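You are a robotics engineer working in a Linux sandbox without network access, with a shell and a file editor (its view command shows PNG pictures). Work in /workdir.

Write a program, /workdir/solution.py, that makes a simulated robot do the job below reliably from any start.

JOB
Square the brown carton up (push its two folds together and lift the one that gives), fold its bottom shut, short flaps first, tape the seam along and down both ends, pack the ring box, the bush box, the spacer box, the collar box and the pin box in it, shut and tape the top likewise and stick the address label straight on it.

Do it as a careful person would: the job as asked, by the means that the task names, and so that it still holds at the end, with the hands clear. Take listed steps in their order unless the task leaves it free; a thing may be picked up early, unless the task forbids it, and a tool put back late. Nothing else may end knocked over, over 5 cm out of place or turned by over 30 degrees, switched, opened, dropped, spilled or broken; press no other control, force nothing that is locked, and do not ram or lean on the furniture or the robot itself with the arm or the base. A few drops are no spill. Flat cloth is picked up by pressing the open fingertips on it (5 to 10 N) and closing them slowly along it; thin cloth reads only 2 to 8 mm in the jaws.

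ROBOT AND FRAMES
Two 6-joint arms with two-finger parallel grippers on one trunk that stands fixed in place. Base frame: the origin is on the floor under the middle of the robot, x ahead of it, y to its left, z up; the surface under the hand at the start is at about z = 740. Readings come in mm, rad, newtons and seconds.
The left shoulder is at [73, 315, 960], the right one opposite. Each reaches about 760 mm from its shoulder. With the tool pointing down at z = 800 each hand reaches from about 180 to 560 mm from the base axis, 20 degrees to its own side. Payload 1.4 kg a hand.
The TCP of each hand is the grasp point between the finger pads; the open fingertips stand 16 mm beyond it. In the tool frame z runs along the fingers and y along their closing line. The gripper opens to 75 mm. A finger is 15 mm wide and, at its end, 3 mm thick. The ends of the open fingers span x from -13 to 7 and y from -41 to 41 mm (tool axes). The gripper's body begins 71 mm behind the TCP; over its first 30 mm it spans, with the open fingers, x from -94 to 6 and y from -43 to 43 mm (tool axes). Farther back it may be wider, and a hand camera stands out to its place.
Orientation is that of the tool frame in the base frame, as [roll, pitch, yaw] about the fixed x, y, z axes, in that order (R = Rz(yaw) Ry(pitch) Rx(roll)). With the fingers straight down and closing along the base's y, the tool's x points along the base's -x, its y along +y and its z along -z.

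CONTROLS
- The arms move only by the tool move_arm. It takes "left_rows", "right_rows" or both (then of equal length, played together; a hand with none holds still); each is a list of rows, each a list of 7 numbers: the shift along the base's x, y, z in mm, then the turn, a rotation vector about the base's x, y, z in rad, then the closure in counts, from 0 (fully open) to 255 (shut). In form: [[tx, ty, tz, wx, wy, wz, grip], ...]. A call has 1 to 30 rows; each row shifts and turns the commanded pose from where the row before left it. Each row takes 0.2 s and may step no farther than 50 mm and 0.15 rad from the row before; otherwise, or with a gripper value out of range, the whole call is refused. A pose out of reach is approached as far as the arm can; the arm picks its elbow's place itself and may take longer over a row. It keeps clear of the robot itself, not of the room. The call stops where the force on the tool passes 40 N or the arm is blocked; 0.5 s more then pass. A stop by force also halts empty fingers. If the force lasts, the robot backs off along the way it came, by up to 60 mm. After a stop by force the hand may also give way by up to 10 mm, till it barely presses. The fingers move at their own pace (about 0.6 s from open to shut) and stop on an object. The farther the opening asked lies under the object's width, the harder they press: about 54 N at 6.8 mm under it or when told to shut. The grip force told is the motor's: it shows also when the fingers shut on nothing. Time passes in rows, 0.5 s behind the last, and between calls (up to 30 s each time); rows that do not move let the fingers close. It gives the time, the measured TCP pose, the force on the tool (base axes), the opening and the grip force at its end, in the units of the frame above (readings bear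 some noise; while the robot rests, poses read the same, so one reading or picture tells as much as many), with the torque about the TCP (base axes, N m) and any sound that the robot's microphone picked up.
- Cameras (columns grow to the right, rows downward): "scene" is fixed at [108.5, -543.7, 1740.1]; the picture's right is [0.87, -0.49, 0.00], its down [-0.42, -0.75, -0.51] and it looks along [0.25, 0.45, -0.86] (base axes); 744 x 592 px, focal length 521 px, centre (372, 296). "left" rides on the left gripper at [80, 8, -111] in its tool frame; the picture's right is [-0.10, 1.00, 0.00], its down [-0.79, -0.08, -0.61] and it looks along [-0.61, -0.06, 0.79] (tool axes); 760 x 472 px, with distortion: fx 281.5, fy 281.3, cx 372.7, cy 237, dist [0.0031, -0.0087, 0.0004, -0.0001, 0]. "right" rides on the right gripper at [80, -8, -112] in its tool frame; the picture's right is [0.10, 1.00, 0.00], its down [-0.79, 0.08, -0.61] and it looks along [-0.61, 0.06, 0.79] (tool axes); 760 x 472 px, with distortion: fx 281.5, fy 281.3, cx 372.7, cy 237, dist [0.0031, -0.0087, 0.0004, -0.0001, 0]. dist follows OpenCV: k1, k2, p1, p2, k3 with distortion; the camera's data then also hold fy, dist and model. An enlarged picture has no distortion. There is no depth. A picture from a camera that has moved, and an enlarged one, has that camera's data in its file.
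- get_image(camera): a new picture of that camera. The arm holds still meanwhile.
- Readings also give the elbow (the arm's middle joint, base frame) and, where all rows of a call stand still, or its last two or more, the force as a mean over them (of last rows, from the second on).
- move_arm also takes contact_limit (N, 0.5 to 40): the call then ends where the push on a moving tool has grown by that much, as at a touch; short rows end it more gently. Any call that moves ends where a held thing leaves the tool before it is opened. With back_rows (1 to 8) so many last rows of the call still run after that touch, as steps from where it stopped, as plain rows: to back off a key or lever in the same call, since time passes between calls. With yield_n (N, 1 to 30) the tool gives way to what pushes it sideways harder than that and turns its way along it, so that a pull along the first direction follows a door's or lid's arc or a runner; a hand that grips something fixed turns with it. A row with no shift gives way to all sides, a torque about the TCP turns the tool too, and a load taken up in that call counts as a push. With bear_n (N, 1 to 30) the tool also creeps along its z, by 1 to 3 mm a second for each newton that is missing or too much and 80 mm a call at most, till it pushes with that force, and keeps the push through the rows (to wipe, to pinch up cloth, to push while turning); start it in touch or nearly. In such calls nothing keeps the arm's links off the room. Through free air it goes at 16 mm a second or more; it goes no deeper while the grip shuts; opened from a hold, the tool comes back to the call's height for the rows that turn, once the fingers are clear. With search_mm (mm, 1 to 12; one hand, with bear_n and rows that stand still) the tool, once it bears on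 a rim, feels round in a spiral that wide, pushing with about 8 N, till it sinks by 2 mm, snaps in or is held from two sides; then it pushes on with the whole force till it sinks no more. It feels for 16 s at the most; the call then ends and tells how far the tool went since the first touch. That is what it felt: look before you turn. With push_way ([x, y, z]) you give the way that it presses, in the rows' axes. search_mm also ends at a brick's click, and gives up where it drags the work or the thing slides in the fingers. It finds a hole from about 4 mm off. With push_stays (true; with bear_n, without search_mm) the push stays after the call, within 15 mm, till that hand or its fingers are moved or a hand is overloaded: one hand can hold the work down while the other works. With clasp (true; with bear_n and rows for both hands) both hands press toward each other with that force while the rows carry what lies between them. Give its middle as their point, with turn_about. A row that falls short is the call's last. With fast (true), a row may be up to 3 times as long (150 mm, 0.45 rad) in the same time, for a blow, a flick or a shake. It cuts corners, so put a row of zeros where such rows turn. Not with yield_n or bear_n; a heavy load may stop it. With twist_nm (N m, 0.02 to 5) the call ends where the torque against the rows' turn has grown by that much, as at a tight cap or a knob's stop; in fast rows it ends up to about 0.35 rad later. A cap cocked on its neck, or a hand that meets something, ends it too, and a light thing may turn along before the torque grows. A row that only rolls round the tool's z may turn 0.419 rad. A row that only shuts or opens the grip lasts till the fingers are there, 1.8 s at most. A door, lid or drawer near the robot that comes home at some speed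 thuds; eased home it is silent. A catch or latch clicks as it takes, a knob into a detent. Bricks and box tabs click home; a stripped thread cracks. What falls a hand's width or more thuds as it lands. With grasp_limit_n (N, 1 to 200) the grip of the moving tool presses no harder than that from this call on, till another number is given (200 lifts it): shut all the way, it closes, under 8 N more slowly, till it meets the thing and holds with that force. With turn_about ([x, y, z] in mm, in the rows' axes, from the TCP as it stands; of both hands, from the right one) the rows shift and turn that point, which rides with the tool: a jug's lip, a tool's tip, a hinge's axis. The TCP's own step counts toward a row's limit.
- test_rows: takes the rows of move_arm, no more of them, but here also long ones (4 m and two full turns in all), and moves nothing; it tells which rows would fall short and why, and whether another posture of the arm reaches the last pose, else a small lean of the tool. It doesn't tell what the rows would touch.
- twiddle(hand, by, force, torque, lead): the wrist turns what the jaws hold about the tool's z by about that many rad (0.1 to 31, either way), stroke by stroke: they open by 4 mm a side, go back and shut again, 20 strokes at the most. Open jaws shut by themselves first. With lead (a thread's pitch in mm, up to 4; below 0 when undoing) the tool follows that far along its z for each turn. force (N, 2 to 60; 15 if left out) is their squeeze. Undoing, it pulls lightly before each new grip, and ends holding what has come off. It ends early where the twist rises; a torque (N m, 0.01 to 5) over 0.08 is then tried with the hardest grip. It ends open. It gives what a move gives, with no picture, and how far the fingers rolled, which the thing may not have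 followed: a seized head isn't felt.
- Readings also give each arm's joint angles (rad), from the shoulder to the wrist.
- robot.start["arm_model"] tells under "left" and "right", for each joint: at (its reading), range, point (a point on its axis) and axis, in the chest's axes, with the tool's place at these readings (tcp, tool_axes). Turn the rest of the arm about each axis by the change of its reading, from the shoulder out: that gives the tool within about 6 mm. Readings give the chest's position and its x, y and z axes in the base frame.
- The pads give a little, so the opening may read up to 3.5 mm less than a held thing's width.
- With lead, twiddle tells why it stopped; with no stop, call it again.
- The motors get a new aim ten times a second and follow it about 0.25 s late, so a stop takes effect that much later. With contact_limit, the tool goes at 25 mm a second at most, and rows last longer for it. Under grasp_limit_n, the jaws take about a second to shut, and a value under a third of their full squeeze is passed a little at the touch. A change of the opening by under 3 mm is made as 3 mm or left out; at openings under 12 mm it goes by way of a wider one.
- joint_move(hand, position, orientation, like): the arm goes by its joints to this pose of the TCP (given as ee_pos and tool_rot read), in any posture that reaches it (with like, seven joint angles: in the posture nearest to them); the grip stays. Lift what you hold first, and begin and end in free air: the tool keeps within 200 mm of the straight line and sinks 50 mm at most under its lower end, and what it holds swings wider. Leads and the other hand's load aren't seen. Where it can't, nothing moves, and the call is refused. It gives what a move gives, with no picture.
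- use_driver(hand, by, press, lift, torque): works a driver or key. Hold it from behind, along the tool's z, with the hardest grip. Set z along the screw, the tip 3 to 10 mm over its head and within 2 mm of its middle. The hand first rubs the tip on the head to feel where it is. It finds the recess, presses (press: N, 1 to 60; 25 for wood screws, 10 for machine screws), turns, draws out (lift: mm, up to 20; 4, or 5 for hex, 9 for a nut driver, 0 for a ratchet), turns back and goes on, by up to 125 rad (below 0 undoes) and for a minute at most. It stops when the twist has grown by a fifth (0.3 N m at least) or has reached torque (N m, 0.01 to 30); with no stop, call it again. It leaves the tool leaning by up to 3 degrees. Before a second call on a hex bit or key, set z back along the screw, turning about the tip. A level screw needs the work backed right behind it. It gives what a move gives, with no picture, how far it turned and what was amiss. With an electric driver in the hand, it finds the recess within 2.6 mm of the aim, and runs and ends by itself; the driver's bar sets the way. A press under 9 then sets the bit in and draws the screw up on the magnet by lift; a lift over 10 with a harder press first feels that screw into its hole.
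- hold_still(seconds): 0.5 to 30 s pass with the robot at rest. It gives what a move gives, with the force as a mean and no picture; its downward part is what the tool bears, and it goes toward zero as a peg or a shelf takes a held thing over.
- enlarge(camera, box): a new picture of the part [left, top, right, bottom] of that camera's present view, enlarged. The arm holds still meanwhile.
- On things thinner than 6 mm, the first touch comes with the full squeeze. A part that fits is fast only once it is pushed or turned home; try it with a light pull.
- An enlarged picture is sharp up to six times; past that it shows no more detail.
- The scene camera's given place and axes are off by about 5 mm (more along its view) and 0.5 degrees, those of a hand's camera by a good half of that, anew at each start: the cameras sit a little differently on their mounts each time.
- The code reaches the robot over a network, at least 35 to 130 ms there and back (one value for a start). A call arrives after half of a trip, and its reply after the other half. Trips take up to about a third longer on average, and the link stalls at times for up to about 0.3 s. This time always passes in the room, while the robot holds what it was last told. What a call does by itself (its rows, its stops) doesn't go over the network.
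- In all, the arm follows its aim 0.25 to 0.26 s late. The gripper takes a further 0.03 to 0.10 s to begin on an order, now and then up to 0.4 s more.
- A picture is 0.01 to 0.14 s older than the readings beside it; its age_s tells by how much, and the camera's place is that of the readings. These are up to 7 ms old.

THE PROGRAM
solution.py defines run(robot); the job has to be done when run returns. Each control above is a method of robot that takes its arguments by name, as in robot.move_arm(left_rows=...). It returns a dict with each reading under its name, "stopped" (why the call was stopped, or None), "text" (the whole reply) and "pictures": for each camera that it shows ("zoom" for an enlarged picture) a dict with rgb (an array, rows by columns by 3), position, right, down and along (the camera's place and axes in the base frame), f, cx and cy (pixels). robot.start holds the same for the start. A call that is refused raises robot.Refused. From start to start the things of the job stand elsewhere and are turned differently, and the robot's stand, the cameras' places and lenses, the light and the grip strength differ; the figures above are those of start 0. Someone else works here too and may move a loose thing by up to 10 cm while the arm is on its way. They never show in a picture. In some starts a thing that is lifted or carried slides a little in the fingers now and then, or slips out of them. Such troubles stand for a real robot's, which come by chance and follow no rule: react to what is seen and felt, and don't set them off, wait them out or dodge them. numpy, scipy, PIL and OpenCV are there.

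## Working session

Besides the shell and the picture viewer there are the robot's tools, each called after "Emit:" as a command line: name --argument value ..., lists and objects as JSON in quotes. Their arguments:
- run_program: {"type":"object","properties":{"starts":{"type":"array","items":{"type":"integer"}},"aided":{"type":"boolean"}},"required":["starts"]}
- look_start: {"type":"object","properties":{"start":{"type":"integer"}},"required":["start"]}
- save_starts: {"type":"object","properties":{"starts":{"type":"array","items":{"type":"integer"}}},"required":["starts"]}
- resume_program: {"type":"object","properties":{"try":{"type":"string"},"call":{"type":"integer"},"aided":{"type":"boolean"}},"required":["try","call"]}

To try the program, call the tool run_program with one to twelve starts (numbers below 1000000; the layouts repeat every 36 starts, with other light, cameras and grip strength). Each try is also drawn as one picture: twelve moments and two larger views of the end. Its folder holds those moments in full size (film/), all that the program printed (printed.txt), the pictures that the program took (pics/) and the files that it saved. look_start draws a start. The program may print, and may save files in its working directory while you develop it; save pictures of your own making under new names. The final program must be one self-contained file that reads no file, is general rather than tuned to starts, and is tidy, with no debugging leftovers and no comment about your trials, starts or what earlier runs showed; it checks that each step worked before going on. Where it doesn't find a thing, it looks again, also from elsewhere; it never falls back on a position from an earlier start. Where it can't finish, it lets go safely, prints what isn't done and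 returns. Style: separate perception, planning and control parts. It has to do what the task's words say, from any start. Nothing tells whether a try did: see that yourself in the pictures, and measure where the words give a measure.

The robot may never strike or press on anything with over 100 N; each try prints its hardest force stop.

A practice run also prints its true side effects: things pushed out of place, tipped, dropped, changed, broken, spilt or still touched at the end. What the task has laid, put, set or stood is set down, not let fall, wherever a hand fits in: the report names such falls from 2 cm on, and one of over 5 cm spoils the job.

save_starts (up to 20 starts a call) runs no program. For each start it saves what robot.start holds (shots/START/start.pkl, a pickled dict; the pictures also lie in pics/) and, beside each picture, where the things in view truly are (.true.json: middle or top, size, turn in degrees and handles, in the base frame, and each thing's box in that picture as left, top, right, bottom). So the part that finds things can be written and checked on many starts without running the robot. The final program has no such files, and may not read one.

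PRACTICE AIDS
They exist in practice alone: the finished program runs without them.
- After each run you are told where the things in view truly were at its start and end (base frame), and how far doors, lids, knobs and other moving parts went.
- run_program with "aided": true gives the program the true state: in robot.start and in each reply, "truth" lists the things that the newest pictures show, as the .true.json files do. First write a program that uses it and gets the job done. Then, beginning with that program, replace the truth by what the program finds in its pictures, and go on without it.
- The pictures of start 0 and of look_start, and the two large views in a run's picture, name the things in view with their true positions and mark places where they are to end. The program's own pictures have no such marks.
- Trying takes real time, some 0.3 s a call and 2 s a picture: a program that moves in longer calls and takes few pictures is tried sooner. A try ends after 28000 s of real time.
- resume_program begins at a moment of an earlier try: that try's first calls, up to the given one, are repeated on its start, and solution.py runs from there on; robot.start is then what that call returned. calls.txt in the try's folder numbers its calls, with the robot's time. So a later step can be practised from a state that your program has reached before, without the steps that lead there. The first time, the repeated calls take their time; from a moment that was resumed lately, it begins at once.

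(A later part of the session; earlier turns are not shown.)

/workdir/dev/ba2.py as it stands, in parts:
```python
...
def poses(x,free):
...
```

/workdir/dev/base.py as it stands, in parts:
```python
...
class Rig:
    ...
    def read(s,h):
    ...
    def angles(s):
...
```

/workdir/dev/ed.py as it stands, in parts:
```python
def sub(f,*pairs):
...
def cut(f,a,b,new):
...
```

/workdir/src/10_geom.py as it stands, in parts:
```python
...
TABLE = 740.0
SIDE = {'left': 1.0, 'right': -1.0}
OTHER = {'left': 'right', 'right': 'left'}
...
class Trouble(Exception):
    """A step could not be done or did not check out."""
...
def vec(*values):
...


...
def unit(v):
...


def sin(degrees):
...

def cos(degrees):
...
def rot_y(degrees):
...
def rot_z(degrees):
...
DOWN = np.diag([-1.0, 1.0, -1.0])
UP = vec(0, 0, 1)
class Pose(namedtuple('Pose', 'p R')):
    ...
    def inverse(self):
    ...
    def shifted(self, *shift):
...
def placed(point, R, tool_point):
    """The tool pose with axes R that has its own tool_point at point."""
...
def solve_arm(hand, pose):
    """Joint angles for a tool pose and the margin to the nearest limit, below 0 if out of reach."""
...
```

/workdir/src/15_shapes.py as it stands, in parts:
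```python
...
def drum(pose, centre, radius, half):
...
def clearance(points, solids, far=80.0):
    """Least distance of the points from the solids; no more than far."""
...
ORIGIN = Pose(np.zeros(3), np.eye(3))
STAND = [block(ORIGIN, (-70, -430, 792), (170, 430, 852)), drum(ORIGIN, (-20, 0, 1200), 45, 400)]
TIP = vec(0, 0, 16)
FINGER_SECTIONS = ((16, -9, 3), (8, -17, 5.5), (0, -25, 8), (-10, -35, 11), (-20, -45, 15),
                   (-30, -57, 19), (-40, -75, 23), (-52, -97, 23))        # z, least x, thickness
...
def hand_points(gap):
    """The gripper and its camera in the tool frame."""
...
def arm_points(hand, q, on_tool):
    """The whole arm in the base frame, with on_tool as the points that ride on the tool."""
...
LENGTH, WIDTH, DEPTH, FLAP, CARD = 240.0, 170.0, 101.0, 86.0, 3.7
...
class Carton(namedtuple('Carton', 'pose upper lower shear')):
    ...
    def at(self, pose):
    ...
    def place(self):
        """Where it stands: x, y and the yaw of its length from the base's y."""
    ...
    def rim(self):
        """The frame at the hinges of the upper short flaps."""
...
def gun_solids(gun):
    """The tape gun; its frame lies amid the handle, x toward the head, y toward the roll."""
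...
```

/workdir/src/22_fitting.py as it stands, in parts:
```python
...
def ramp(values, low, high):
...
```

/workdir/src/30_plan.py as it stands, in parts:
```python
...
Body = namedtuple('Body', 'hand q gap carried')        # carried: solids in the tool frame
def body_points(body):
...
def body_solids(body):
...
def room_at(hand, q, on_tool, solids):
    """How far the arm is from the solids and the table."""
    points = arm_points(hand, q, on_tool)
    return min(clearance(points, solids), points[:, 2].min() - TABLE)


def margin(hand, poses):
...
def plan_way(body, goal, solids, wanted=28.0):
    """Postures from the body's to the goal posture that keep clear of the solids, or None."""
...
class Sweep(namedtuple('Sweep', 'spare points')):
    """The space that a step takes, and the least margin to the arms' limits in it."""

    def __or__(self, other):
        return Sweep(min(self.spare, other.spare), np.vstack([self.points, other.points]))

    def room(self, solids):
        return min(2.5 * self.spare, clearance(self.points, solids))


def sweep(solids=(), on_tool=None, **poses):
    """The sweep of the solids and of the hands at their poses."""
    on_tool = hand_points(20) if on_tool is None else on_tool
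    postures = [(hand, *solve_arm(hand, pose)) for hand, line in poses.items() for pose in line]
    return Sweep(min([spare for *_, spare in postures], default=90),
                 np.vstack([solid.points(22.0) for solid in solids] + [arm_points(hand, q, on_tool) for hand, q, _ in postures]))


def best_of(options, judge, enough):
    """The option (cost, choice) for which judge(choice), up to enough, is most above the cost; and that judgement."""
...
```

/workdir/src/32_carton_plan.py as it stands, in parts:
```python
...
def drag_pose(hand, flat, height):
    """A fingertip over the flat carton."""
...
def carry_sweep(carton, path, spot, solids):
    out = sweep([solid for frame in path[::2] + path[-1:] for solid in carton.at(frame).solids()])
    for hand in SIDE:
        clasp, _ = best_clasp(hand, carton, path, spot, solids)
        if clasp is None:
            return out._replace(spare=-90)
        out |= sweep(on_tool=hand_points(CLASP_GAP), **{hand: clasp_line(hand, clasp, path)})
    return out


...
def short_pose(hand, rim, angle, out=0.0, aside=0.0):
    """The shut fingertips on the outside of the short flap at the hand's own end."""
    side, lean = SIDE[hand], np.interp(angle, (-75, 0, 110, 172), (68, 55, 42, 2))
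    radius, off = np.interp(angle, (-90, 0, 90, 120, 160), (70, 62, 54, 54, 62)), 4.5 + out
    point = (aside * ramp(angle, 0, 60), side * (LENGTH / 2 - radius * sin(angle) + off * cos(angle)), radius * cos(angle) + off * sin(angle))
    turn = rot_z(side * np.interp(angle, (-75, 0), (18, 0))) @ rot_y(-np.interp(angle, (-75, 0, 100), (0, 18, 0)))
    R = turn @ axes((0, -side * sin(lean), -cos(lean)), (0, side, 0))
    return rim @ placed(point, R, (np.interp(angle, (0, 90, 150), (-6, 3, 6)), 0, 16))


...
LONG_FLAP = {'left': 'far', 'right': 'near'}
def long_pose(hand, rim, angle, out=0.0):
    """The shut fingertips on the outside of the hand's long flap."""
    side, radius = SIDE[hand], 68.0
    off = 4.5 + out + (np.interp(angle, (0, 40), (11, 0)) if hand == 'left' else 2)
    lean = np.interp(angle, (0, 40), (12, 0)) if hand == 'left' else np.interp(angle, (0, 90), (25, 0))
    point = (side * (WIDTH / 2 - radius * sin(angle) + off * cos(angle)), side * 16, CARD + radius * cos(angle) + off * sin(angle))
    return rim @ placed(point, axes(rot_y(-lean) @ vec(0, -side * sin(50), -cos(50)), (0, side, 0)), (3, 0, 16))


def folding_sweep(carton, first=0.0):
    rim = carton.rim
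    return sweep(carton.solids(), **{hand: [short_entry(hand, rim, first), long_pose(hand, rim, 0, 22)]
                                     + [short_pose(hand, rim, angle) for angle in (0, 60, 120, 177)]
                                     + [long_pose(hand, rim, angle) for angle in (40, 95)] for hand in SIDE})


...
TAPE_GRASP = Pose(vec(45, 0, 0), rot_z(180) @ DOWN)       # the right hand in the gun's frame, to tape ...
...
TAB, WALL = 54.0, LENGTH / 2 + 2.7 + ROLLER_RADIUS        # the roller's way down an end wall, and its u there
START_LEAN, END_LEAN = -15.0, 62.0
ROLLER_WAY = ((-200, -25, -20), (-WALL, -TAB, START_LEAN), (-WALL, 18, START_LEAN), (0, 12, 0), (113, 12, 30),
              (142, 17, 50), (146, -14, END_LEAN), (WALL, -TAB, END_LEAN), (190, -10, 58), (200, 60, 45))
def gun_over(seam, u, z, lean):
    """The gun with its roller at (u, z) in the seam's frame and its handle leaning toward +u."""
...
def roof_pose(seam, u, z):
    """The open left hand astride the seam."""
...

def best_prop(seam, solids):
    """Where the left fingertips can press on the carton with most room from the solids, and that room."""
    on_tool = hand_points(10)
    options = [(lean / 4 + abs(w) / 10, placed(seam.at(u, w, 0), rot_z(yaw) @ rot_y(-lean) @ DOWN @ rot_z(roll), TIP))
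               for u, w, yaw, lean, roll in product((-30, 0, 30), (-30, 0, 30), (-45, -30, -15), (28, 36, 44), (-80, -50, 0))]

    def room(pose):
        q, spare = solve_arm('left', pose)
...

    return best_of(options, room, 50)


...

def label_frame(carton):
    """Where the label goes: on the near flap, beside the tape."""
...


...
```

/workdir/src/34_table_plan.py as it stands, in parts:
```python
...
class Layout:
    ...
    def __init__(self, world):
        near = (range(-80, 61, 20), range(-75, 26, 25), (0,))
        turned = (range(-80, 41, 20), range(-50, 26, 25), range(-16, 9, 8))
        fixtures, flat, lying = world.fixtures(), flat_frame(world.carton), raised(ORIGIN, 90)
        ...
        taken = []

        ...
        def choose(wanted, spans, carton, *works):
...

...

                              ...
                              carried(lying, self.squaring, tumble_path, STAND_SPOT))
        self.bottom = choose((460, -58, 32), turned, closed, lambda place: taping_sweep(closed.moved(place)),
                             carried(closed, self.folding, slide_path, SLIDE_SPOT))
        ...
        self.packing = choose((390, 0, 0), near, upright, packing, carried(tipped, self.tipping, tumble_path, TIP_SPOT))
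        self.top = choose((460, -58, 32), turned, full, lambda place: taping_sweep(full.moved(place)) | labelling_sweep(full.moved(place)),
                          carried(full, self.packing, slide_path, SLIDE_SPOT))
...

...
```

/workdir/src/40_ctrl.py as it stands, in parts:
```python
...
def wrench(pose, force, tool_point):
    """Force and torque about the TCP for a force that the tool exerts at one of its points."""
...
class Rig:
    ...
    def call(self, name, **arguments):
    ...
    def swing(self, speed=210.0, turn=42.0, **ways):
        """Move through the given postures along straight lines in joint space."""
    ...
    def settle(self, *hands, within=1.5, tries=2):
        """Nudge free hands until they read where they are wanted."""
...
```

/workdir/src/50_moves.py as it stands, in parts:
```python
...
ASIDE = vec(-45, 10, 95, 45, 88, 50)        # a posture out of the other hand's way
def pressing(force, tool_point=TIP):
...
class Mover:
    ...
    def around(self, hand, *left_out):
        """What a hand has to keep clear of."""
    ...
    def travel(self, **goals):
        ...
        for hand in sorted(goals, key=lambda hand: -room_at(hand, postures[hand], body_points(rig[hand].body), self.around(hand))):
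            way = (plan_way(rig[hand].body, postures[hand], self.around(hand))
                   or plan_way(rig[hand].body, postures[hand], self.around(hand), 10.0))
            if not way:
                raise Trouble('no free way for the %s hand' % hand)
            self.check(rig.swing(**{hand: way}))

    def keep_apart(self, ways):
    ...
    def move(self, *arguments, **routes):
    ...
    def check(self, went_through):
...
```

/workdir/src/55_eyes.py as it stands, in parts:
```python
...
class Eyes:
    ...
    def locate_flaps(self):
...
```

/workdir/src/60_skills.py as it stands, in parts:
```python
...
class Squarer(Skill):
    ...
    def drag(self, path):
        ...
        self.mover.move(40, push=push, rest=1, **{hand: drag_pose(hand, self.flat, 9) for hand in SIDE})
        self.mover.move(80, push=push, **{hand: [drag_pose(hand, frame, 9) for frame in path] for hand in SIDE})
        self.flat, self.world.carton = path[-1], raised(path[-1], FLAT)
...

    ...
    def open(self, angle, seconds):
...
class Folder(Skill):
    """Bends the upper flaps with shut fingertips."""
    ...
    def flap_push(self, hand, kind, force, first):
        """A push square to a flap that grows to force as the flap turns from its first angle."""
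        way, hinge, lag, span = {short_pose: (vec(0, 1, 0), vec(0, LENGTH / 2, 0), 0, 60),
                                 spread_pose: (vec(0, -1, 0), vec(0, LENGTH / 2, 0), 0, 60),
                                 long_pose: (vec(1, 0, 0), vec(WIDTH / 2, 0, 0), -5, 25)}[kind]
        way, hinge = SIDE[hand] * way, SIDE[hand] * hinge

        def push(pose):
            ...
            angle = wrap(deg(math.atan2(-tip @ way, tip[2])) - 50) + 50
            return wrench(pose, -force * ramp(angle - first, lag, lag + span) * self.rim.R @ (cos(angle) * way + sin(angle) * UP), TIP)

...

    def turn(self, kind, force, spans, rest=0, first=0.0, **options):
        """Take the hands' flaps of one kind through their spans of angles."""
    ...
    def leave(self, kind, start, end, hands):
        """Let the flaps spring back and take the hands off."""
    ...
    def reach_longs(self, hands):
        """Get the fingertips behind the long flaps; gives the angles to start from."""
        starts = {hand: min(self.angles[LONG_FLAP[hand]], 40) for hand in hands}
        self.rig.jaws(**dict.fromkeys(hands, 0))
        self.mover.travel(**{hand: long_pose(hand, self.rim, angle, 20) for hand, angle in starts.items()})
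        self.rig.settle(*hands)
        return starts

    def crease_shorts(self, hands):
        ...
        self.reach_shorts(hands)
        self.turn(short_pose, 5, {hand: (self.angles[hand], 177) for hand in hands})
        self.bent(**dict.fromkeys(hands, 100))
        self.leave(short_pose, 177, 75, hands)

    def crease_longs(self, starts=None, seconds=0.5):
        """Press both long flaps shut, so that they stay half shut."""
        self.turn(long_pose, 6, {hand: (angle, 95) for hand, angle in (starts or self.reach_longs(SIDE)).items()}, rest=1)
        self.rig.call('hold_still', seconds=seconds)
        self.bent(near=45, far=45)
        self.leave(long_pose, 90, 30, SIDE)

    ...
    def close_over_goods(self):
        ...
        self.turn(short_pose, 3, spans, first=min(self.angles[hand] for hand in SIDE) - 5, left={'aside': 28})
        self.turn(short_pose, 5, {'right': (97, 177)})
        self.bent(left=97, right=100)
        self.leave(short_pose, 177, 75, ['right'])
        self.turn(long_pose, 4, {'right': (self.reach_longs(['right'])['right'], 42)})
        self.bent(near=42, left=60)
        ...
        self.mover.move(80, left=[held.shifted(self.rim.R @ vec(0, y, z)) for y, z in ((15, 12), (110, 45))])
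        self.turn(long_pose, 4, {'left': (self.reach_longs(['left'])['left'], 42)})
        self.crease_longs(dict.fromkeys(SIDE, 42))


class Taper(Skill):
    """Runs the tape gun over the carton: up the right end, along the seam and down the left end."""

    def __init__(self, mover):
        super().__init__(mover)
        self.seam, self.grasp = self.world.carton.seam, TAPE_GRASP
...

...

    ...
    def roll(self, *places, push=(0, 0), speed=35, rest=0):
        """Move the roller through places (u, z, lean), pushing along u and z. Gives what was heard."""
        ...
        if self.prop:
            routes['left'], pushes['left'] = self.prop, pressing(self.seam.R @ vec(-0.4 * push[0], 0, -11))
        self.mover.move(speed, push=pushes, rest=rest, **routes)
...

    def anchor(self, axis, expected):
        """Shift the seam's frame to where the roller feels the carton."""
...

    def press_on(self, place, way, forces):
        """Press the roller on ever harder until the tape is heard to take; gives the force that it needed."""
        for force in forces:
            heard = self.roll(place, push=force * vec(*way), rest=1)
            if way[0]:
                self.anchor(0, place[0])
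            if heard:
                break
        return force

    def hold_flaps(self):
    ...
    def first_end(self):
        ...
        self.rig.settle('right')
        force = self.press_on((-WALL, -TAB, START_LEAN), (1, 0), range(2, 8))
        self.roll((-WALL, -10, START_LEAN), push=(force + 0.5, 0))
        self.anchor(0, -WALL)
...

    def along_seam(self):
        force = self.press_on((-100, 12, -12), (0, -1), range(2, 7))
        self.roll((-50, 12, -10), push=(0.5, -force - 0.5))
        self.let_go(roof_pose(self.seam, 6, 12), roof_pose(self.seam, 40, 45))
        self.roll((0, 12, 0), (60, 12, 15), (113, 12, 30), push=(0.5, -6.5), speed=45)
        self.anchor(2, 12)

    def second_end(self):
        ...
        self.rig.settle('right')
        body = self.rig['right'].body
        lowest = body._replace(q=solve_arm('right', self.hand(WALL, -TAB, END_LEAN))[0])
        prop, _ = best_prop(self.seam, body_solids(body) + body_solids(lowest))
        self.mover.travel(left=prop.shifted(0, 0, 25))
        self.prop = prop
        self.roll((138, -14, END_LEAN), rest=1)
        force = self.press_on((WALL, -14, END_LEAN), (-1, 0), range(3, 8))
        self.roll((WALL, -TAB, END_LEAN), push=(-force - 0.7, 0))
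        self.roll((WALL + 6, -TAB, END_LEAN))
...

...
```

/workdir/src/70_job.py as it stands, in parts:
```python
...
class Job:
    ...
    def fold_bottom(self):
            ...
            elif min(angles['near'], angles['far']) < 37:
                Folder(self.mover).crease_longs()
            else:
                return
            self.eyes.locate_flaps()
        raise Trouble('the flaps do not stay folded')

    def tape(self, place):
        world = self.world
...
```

```bash
cd /workdir; cat dev/ed.py; cat > /tmp/e.py <<'EOF'
exec(open('/workdir/dev/ed.py').read())
sub('15', "TIP = vec(0, 0, 16)\n", "SHOULDERS = [drum(ORIGIN, (60, 300 * side, 1000), 68, 150) for side in SIDE.values()]\nTIP = vec(0, 0, 16)\n")
sub('30', '''    """How far the arm is from the solids and the table."""
    points = arm_points(hand, q, on_tool)
    return min(clearance(points, solids), points[:, 2].min() - TABLE)''',
'''    """How far the arm is from the solids and the table, and its hand from the shoulders."""
    points = arm_points(hand, q, on_tool)
    return min(clearance(points, solids), points[:, 2].min() - TABLE, clearance(points[:len(on_tool)], SHOULDERS))''',
'''    postures = [(hand, *solve_arm(hand, pose)) for hand, line in poses.items() for pose in line]
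    return Sweep(min([spare for *_, spare in postures], default=90),
                 np.vstack([solid.points(22.0) for solid in solids] + [arm_points(hand, q, on_tool) for hand, q, _ in postures]))''',
'''    room, points = math.inf, [solid.points(22.0) for solid in solids]
    for hand, line in poses.items():
        for pose in line:
            q, spare = solve_arm(hand, pose)
            room = min(room, 2.5 * spare, clearance(pose.at(on_tool), SHOULDERS))
            points.append(arm_points(hand, q, on_tool))
    return Sweep(room, np.vstack(points))''',
'''"""The space that a step takes, and the least margin to the arms' limits in it."""''',
'''"""The space that a step takes, and the least room (mm) that the robot itself leaves for it."""''',
"return min(2.5 * self.spare, clearance(self.points, solids))", "return min(self.spare, clearance(self.points, solids))")
sub('32', "return out._replace(spare=-90)", "return out._replace(spare=-200)",
"np.interp(angle, (-75, 0, 110, 172), (68, 55, 42, 2))", "np.interp(angle, (-75, 0, 110, 170), (68, 55, 42, 10))",
'''    side, radius = SIDE[hand], 68.0
    off = 4.5 + out + (np.interp(angle, (0, 40), (11, 0)) if hand == 'left' else 2)''',
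'''    side, radius = SIDE[hand], np.interp(angle, (0, 35), (68, 55))
    off = out + (np.interp(angle, (0, 40), (13, 2)) if hand == 'left' else 3)''',
"long_pose(hand, rim, 0, 22)]", "long_pose(hand, rim, 0, 24)]",
"(0, 60, 120, 177)", "(0, 60, 120, 175)")
cut('32', "def best_prop(", "def label_frame(", '''def taping_body(seam, u, z, lean):
    return Body('right', solve_arm('right', gun_over(seam, u, z, lean) @ TAPE_GRASP)[0], 20, gun_solids(TAPE_GRASP.inverse()))


def best_prop(seam):
    """Where the left fingertips can hold the carton down while the gun runs down the left end, and the room there."""
    on_tool, bodies = hand_points(10), [taping_body(seam, *place) for place in ROLLER_WAY[6:8]]
    arm = [solid for body in bodies for solid in body_solids(body._replace(carried=[]))]
    arm_and_gun = [solid for body in bodies for solid in body_solids(body)]
    options = [(lean / 6 + abs(w) / 20, placed(seam.at(u, w, 0), rot_z(yaw) @ rot_y(-lean) @ DOWN @ rot_z(-45), TIP))
               for u, w, yaw, lean in product((20, 50), (-45, 0, 45), (-80, -60, -40, -20), (32, 44, 54))]

    def room(pose):
        points = arm_points('left', solve_arm('left', pose)[0], on_tool)
        return min(2.5 * margin('left', [pose, pose.shifted(0, 0, 25)]), clearance(points, arm) - 14, clearance(points, arm_and_gun))

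    return best_of(options, room, 30)


def taping_sweep(carton):
    seam = carton.seam
    out = (sweep(carton.solids(), hand_points(72), left=[roof_pose(seam, 0, z) for z in (0, 90)])
           | sweep(on_tool=body_points(taping_body(seam, *ROLLER_WAY[0])), right=[gun_over(seam, *place) @ TAPE_GRASP for place in ROLLER_WAY]))
    return out._replace(spare=min(out.spare, best_prop(seam)[1])) if out.spare > 0 else out


''')
sub('34', "choose((460, -58, 32), turned, closed", "choose((445, -100, 32), turned, closed", "choose((460, -58, 32), turned, full", "choose((445, -90, 32), turned, full",
"turned = (range(-80, 41, 20), range(-50, 26, 25), range(-16, 9, 8))", "turned = (range(-60, 61, 20), range(-50, 51, 25), range(-12, 7, 6))")
sub('50', '''            way = (plan_way(rig[hand].body, postures[hand], self.around(hand))
                   or plan_way(rig[hand].body, postures[hand], self.around(hand), 10.0))
            if not way:
                raise Trouble('no free way for the %s hand' % hand)
            self.check(rig.swing(**{hand: way}))
''', '''            way = self.way(hand, postures[hand])
            if not way and len(goals) == 1 and not rig[OTHER[hand]].torque.any():
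                self.check(rig.swing(**{OTHER[hand]: self.way(OTHER[hand], ASIDE) or [rig[OTHER[hand]].body.q]}))
                way = self.way(hand, postures[hand])
            if not way:
                raise Trouble('no free way for the %s hand' % hand)
            self.check(rig.swing(**{hand: way}))

    def way(self, hand, posture):
        body, solids = self.rig[hand].body, self.around(hand)
        return plan_way(body, posture, solids) or plan_way(body, posture, solids, 10.0)
''')
sub('60', '''        way, hinge, lag, span = {short_pose: (vec(0, 1, 0), vec(0, LENGTH / 2, 0), 0, 60),
                                 spread_pose: (vec(0, -1, 0), vec(0, LENGTH / 2, 0), 0, 60),
                                 long_pose: (vec(1, 0, 0), vec(WIDTH / 2, 0, 0), -5, 25)}[kind]''',
'''        way, hinge, lag, span, steeper = {short_pose: (vec(0, 1, 0), vec(0, LENGTH / 2, 0), 0, 60, 0),
                                          spread_pose: (vec(0, -1, 0), vec(0, LENGTH / 2, 0), 0, 60, 0),
                                          long_pose: (vec(1, 0, 0), vec(WIDTH / 2, 0, 0), -5, 35, 20)}[kind]''',
'''            return wrench(pose, -force * ramp(angle - first, lag, lag + span) * self.rim.R @ (cos(angle) * way + sin(angle) * UP), TIP)''',
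'''            slope = angle + np.clip(90 - angle, 0, steeper)
            return wrench(pose, -force * ramp(angle - first, lag, lag + span) * self.rim.R @ (cos(slope) * way + sin(slope) * UP), TIP)''',
'''        starts = {hand: min(self.angles[LONG_FLAP[hand]], 40) for hand in hands}
''', '''        start = min(40, *[self.angles[LONG_FLAP[hand]] for hand in hands])
''',
'''gives the angles to start from."""''', '''gives the angle to start from."""''',
'''long_pose(hand, self.rim, angle, 20) for hand, angle in starts.items()})
        self.rig.settle(*hands)
        return starts''', '''long_pose(hand, self.rim, start, 22) for hand in hands})
        self.rig.settle(*hands)
        return start''',
"{hand: (self.angles[hand], 177) for hand in hands}", "{hand: (self.angles[hand], 175) for hand in hands}",
"self.leave(short_pose, 177, 75, hands)", "self.leave(short_pose, 175, 75, hands)",
'''    def crease_longs(self, starts=None, seconds=0.5):''', '''    def crease_longs(self, start):''',
'''        self.turn(long_pose, 6, {hand: (angle, 95) for hand, angle in (starts or self.reach_longs(SIDE)).items()}, rest=1)
        self.rig.call('hold_still', seconds=seconds)
''', '''        self.turn(long_pose, 7, dict.fromkeys(SIDE, (start, 95)), rest=3)
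''',
'''{'right': (97, 177)})''', '''{'right': (97, 175)})''', "self.leave(short_pose, 177, 75, ['right'])", "self.leave(short_pose, 175, 75, ['right'])",
"self.reach_longs(['right'])['right']", "self.reach_longs(['right'])", "self.reach_longs(['left'])['left']", "self.reach_longs(['left'])",
"        self.crease_longs(dict.fromkeys(SIDE, 42))\n", '''        self.crease_longs(42)

    def close_longs(self):
        self.crease_longs(self.reach_longs(SIDE))
''',
"pressing(self.seam.R @ vec(-0.4 * push[0], 0, -11))", "pressing(self.seam.R @ vec(-0.75 * push[0], 0, -14))",
'''        body = self.rig['right'].body
        lowest = body._replace(q=solve_arm('right', self.hand(WALL, -TAB, END_LEAN))[0])
        prop, _ = best_prop(self.seam, body_solids(body) + body_solids(lowest))
''', '''        prop, _ = best_prop(self.seam)
''',
'''        force = self.press_on((-WALL, -TAB, START_LEAN), (1, 0), range(2, 8))
        self.roll((-WALL, -10, START_LEAN), push=(force + 0.5, 0))''',
'''        self.press_on((-WALL, -TAB, START_LEAN), (1, 0))
        self.roll((-WALL, -10, START_LEAN), push=(self.PUSH, 0))''',
'''        force = self.press_on((-100, 12, -12), (0, -1), range(2, 7))
        self.roll((-50, 12, -10), push=(0.5, -force - 0.5))''',
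'''        self.press_on((-100, 12, -12), (0, -1))
        self.roll((-50, 12, -10), push=(0.5, -self.PUSH))''',
"push=(0.5, -6.5), speed=45)", "push=(0.5, -self.PUSH), speed=45)",
'''        force = self.press_on((WALL, -14, END_LEAN), (-1, 0), range(3, 8))
        self.roll((WALL, -TAB, END_LEAN), push=(-force - 0.7, 0))''',
'''        self.press_on((WALL, -14, END_LEAN), (-1, 0))
        self.roll((WALL, -TAB, END_LEAN), push=(-self.PUSH, 0))''',
'''    def press_on(self, place, way, forces):
        """Press the roller on ever harder until the tape is heard to take; gives the force that it needed."""
        for force in forces:
            heard = self.roll(place, push=force * vec(*way), rest=1)
            if way[0]:
                self.anchor(0, place[0])
            if heard:
                break
        return force
''', '''    def press_on(self, place, way):
        """Press the roller on by degrees, so that it finds the carton gently."""
        for share in (0.4, 0.7, 1.0):
            self.roll(place, push=share * self.PUSH * vec(*way), rest=1)
            if way[0]:
                self.anchor(0, place[0])
''',
'''up the right end, along the seam and down the left end."""
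''', '''up the right end, along the seam and down the left end."""

    PUSH = 6.5
''',
'''        self.mover.move(80, push=push, **{hand: [drag_pose(hand, frame, 9) for frame in path] for hand in SIDE})''',
'''        routes = {hand: [drag_pose(hand, frame, 9) for frame in path] for hand in SIDE}
        self.mover.move(80, push={hand: pressing(2.2 * unit(route[-1].p - route[-3].p) - 5 * UP) for hand, route in routes.items()}, **routes)''')
sub('70', "Folder(self.mover).crease_longs()\n            else:\n                return\n            self.eyes.locate_flaps()\n        raise Trouble('the flaps do not stay folded')\n\n    def tape", "Folder(self.mover).close_longs()\n            else:\n                return\n            self.eyes.locate_flaps()\n        raise Trouble('the flaps do not stay folded')\n\n    def tape",
"Folder(self.mover).crease_longs()", "Folder(self.mover).close_longs()")
EOF
python3 /tmp/e.py; grep -n "\.spare" src/*.py; cat src/26_carton.py src/22_fitting.py
```

```text
def sub(f,*pairs):
    f='/workdir/'+(f if '/' in f else 'src/'+[x for x in __import__('os').listdir('/workdir/src') if x.startswith(f)][0]); s=open(f).read()
    for a,b in zip(pairs[::2],pairs[1::2]):
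        assert s.count(a)==1,(f,s.count(a),a); s=s.replace(a,b)
    open(f,'w').write(s)
def cut(f,a,b,new):
    "replace from the start of a up to the start of b (None: the end)"
    f='/workdir/'+(f if '/' in f else 'src/'+[x for x in __import__('os').listdir('/workdir/src') if x.startswith(f)][0]); s=open(f).read()
    assert s.count(a)==1,(f,s.count(a),a); i=s.index(a); j=len(s) if b is None else s.index(b,i+1); open(f,'w').write(s[:i]+new+s[j:])
src/30_plan.py:89:        return Sweep(min(self.spare, other.spare), np.vstack([self.points, other.points]))
src/30_plan.py:92:        return min(self.spare, clearance(self.points, solids))
src/32_carton_plan.py:203:    return out._replace(spare=min(out.spare, best_prop(seam)[1])) if out.spare > 0 else out


# =============================================================================
# Perception: the opened carton
# =============================================================================

SHRINK = 4


def outline(view, solids):
    """Where the solids are in a view made smaller by SHRINK."""
    mask = np.zeros((view.rgb.shape[0] // SHRINK, view.rgb.shape[1] // SHRINK), np.uint8)
    for solid in solids:
        local = view.pose.local(solid.corners)
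        if local[:, 2].max() > 20:
            pixels = (view.centre + 0.5 + view.f * local[:, :2] / np.maximum(local[:, 2:], 20)) / SHRINK - 0.5
            cv2.fillConvexPoly(mask, cv2.convexHull(np.int32(8 * pixels)), 1, shift=3)
    return mask


def card_map(view):
    """Above 0 where the view shows card or tape, below 0 where it shows something else."""
    card = (np.maximum(likeness(view.tints, 'card'), likeness(view.tints, 'tape')) - 0.5) * view.usable
    blocked = cv2.dilate(outline(view, view.arms), np.ones((3, 3)))
    return cv2.resize(card, blocked.shape[::-1], interpolation=cv2.INTER_AREA) * (1 - blocked)


def climb(worth, start, steps):
    """The values near start at which worth is highest."""
    values, best = start, worth(start)
    for scale in (1, 1, 0.5, 0.5, 0.25):
        for step in np.diag(scale * steps)[steps > 0]:
            for way in (step, -step):
                before = best
                while (trial := worth(values + way)) > best:
                    values, best = values + way, trial
                if best > before:
                    break
    return values


def find_carton(views, guesses, loose, hiders=()):
    """The carton that the views show, near one of the guesses, and how well it fits, from 0 to 1.

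    Loose tells by how many degrees the shear and the upper flaps may be off; the others are about as guessed."""
    maps = [card_map(view) for view in views]

    def overlap(carton):
        solids = carton.solids()
        return sum(float((card * outline(view, solids)).sum()) for view, card in zip(views, maps))

    guess = max(guesses, key=overlap)
    start = np.r_[guess.place, guess.shear, [guess.upper[name] for name in FLAP_TURN], 0, 0, 0]
    leeway = np.r_[25, 25, 8, [loose.get(name, 1.5) for name in ('shear', *FLAP_TURN)], 1.5, 0.5, 0.5]

    def build(values):
        carton = guess._replace(shear=values[3]).moved(values[:3]).bent(**dict(zip(FLAP_TURN, values[4:8])))
        return carton.at(Pose(carton.pose.p + values[8] * UP, rot_x(values[9]) @ rot_y(values[10]) @ carton.pose.R))

    steps = np.r_[10, 10, 4, np.where(leeway[3:8] > 2, leeway[3:8] / 2, 0), 0, 0, 0]
    rough = climb(lambda values: overlap(build(values)) - 3 * (((values - start) / leeway) ** 2).sum(), start, steps)
    carton = build(fit_edges(views, lambda values: build(values).solids(), rough, leeway, hiders, (6, 4, 3, 2, 2), 12.0))
    inside = np.concatenate([card[outline(view, carton.solids()) > 0] for view, card in zip(views, maps)])
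    brown = (inside > 0).sum() / (np.count_nonzero(inside) + 50)
    return carton, min(edge_support(views, carton.solids(), hiders, 12.0)[0] / 0.6, brown)


def tape_points(carton):
    """Points where the tape belongs: along the seam, down the left end and down the right end."""
    seam, face = carton.seam, LENGTH / 2 + 2.7
    ends = [seam.at(np.array([(side * face, w, -z) for w in (-8, 0, 8) for z in range(12, 37, 4)])) for side in (1, -1)]
    return [seam.at(patch((-112, -8), (112, 8), 8))] + ends


# =============================================================================
# Perception: colours, and shapes fitted to edges
# =============================================================================

HUES = {'card': (-51, 22, 0.17, 0.62), 'tape': (-60, 20, 0.55, 3), 'yellow': (-80, 20, 0.6, 3),
        'red': (-4, 22, 0.45, 3), 'blue': (142, 28, 0.35, 3), 'green': (-157, 28, 0.35, 3)}     # hue, give, saturations


def ramp(values, low, high):
    return np.clip((values - low) / (high - low), 0, 1)


def raw_tints(view):
    """Red to green, blue to green and brightness of each pixel, as logarithms."""
    red, green, blue = cv2.split(np.log(cv2.GaussianBlur(view.rgb, (0, 0), 0.8).astype(np.float32) + 6))
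    return cv2.merge([red - green, blue - green, green])


def table_samples(view):
    """The tints of pixels that may show bare table."""
    pixels = np.mgrid[4:view.rgb.shape[1]:6, 4:view.rgb.shape[0]:6].reshape(2, -1).T
    places, tints = view.on_level(pixels, TABLE), sample(raw_tints(view), pixels)
    return tints[view.shows(pixels) & (np.abs(places[:, 0] - 450) < 200) & (np.abs(places[:, 1]) < 560)
                 & (np.hypot(tints[:, 0], tints[:, 1] + 0.08) < 0.25)]


def table_tint(views):
    return np.median(np.vstack([table_samples(view) for view in views]), axis=0)


def balance(view, usual):
    """Measure the view's tints from the table's, which is about the usual one."""
    samples, grey = table_samples(view), usual
    for width in (1.5, 1.0, 0.8, 0.8):
        weights = np.exp(-0.5 * (((samples - grey) / (width * vec(0.07, 0.08, 0.2))) ** 2).sum(axis=1))
        grey = (weights @ samples + 10 * usual) / (weights.sum() + 10)
    view.tints = raw_tints(view) - grey.astype(np.float32)
    view.shades = cv2.GaussianBlur(view.rgb.astype(np.float32), (0, 0), 0.6) / np.float32(math.exp(grey[2]))


def likeness(tints, colour):
    """How much tints are of the named colour, from 0 to 1."""
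    saturation, light = np.hypot(tints[..., 0], tints[..., 1]), tints[..., 2]
    if colour == 'white':
        return ramp(saturation, 0.22, 0.12) * ramp(light, 0.08, 0.25)
    if colour == 'dark':
        return ramp(saturation, 0.4, 0.25) * ramp(light, -0.25, -0.45)
    if colour == 'table':
        return ramp(saturation, 0.13, 0.08) * ramp(np.abs(light + 0.08), 0.38, 0.28)
    hue, give, least, most = HUES[colour]
    off = np.abs(wrap(np.degrees(np.arctan2(tints[..., 1], tints[..., 0])) - hue))
    return ramp(off, 1.4 * give, 0.7 * give) * ramp(saturation, 0.7 * least, 1.2 * least) * ramp(saturation, 1.2 * most, 0.85 * most)


def hidden(eye, points, solids):
    """Which of the points the solids hide from the eye."""
    out = np.zeros(points.shape[:-1], bool)
    short = 1 - 2.5 / np.linalg.norm(points - eye, axis=-1)
    for solid in (solid for solid in solids if not isinstance(solid, Relief)):
        half = solid.half if isinstance(solid, Block) else vec(0.85 * solid.radius, 0.85 * solid.radius, solid.half)
        half, start = half - np.minimum(0.6, half / 2), solid.pose.local(eye)
        way = solid.pose.local(points) - start
        way[np.abs(way) < 1e-9] = 1e-9
        a, b = (-half - start) / way, (half - start) / way
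        out |= np.maximum(np.minimum(a, b).max(axis=-1), 0) < np.minimum(np.maximum(a, b).min(axis=-1), short)
    return out


def colour_at(views, points, colour, hiders=(), unseen=0.0):
    """The mean likeness to a colour of each point, over the views that show it."""
    total, weight = np.full(points.shape[:-1], 0.02 * unseen), np.full(points.shape[:-1], 0.02)
    for view in views:
        pixels, sight = view.project(points), view.pose.p - points
        distance = np.linalg.norm(sight, axis=-1)
        good = view.shows(pixels) * ramp(sight[..., 2] / distance, 0.2, 0.8) * np.minimum(400 / distance, 1.3)
        good *= ~hidden(view.pose.p, points, hiders + view.arms) if hiders else 1
        total += good * likeness(sample(view.tints, pixels), colour)
        weight += good
    return total / weight


def level_grid(low, high, z, step):
    x, y = np.mgrid[low[0]:high[0]:step, low[1]:high[1]:step]
    return np.stack([x, y, np.full(x.shape, float(z))], axis=-1)


def patch(low, high, step=4.0):
    return level_grid(low, np.add(high, 0.1), 0, step).reshape(-1, 3)


def frame_around(half_x, half_y):
    """Points in a band round a rectangle."""
    points = patch((-half_x - 13, -half_y - 13), (half_x + 13, half_y + 13))
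    return points[(np.abs(points[:, 0]) > half_x + 4) | (np.abs(points[:, 1]) > half_y + 4)]


def best_matches(views, pattern, low, high, yaws, count=5, step=3.0):
    """The places (x, y, yaw) between low and high where the table best shows a pattern.

    The pattern lists patches: their height, colour, weight and points."""
    border = step * int(max(np.linalg.norm(points, axis=1).max() for *_, points in pattern) / step + 2)
    grid = {z: level_grid(np.subtract(low, border), np.add(high, border), z, step) for z, *_ in pattern}
    maps = {key: colour_at(views, grid[key[0]], key[1]).astype(np.float32) for key in {part[:2] for part in pattern}}
    reach, scores = int(border / step), []
    for yaw in yaws:
        score = 0
        for z, colour, weight, points in pattern:
            stencil = np.zeros((2 * reach + 1,) * 2, np.float32)
            np.add.at(stencil, tuple(np.rint(points @ rot_z(yaw).T / step + reach).astype(int).T[:2]), weight / len(points))
            score = score + cv2.matchTemplate(maps[z, colour], stencil, cv2.TM_CCORR)
        scores.append(score)
    best, turn = np.max(scores, axis=0), np.argmax(scores, axis=0)
    peaks = np.argwhere(best == ndimage.maximum_filter(best, int(40 / step)))
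    peaks = sorted(map(tuple, peaks), key=lambda peak: -best[peak])[:count]
    return [(best[peak], vec(low[0] + step * peak[0], low[1] + step * peak[1], yaws[turn[peak]])) for peak in peaks]


def edge_points(solid, step):
    """Points on a solid's edges in its own frame, each with its edge's way, its two faces and its least width."""
    if isinstance(solid, Drum):
        out = ring((0, 0, 0), 1.0, int(6.3 * solid.radius / step))
        return np.array([np.r_[solid.radius * way + solid.half * UP, np.cross(UP, way), UP, way, 20] for way in out])
    rows, ways = [], np.eye(3)
    for axis, first, second in product(range(3), (1, -1), (1, -1)):
        a, b, half = ways[(axis + 1) % 3] * first, ways[(axis + 2) % 3] * second, solid.half
        if half[axis] > 5:
            width = 2 * min(half[(axis + 1) % 3], half[(axis + 2) % 3])
            rows += [np.r_[(a + b) * half + t * ways[axis], ways[axis], a, b, width]
                     for t in np.linspace(4 - half[axis], half[axis] - 4, int(2 * half[axis] / step) + 1)]
    return np.array(rows)


def edges_in(view, solids, samples, hiders):
    """Which of the solids' edge points the view shows, with their pixels and the ways across them."""
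    points, ways, facing = [], [], []
    for solid, rows in zip(solids, samples):
        sight = solid.pose.local(view.pose.p) - rows[:, :3]
        first, second = (sight * rows[:, 6:9]).sum(axis=1) > 0, (sight * rows[:, 9:12]).sum(axis=1) > 0
        facing.append((first != second) | (first & (rows[:, 12] > 15)))
        points.append(solid.pose.at(rows[:, :3]))
        ways.append(rows[:, 3:6] @ solid.pose.R.T)
    points, ways = np.vstack(points), np.vstack(ways)
    pixels = view.project(points)
    index = np.flatnonzero(np.concatenate(facing) & view.shows(pixels))
    index = index[~hidden(view.pose.p, points[index], list(solids) + list(hiders) + view.arms)]
    along = view.project(points[index] + ways[index]) - pixels[index]
    across = along[:, ::-1] * (1, -1) / (np.linalg.norm(along, axis=1, keepdims=True) + 1e-9)
    return index, pixels[index], across


def edge_strengths(view, pixels, across, offsets):
    """How sharply the colour changes across an edge at each of the offsets from it."""
    line = pixels[:, None] + across[:, None] * offsets[:, None]
    along = across[:, None, ::-1] * (1, -1)
    change = sum(sample(view.shades, line + t * along + across[:, None]) - sample(view.shades, line + t * along - across[:, None])
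                 for t in (-2, 0, 2))
    return np.linalg.norm(change, axis=-1) / 3 * view.shows(line)


def edge_support(views, solids, hiders=(), step=8.0, give=1.0):
    """How clearly the views show the solids' edges, from 0 to 1, and at how many points that was tried."""
    samples, found = [edge_points(solid, step) for solid in solids], [np.zeros(0)]
    for view in views:
        _, pixels, across = edges_in(view, solids, samples, hiders)
        found.append(ramp(edge_strengths(view, pixels, across, give * vec(-1, 0, 1)).max(axis=1), 0.04, 0.2))
    found = np.concatenate(found)
    return found.sum() / (len(found) + 3), len(found)


def fit_edges(views, build, start, leeway, hiders=(), reaches=(8, 6, 4, 3, 2, 2), step=8.0):
    """The values near start for which the solids build(values) lie on the views' edges. Reaches are in mm."""
    values, leeway = np.array(start, float), np.asarray(leeway, float)
    samples = [edge_points(solid, step) for solid in build(values)]

    def points_for(trial):
        return np.vstack([solid.pose.at(rows[:, :3]) for solid, rows in zip(build(trial), samples)])

    for reach in reaches:
        solids, points = build(values), points_for(values)
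        moved = np.array([points_for(values + nudge) for nudge in 0.1 * np.eye(len(values))])
        rates, misses, weights, widths = [], [], [], []
        for view in views:
            index, pixels, across = edges_in(view, solids, samples, hiders)
            if len(index) < 4:
                continue
            width = max(2.0, reach * view.f / np.median(view.pose.local(points[index])[:, 2]))
            offsets = np.linspace(-width, width, 2 * int(width * 2) + 1)
            strength = edge_strengths(view, pixels, across, offsets)
            inner = strength[:, 1:-1]
            peaks = (inner >= strength[:, :-2]) & (inner > strength[:, 2:])
            merit = peaks * ramp(inner, 0.04, 0.3) * np.exp(-(offsets[1:-1] / width) ** 2)
            rows, best = np.arange(len(index)), merit.argmax(axis=1)
            a, b, c = (strength[rows, best + k] for k in range(3))
            misses.append(offsets[best + 1] + (offsets[1] - offsets[0]) * np.clip((c - a) / (2 * (2 * b - a - c) + 1e-9), -1, 1))
            rates.append(10 * ((view.project(moved[:, index]) - pixels) * across).sum(axis=-1).T)
            weights.append(merit[rows, best])
            widths.append(np.full(len(index), width))
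        if not rates:
            break
        rates, misses, weights, widths = (np.concatenate(part) for part in (rates, misses, weights, widths))
        change = np.zeros(len(values))
        for _ in range(4):
            trust = 0.1 * weights / (1 + (3 * (misses - rates @ change) / widths) ** 2)
            change = np.linalg.solve(rates.T @ (rates * trust[:, None]) + np.diag(leeway ** -2),
                                     rates.T @ (trust * misses) + (start - values) / leeway ** 2)
        values += change
    return values
```

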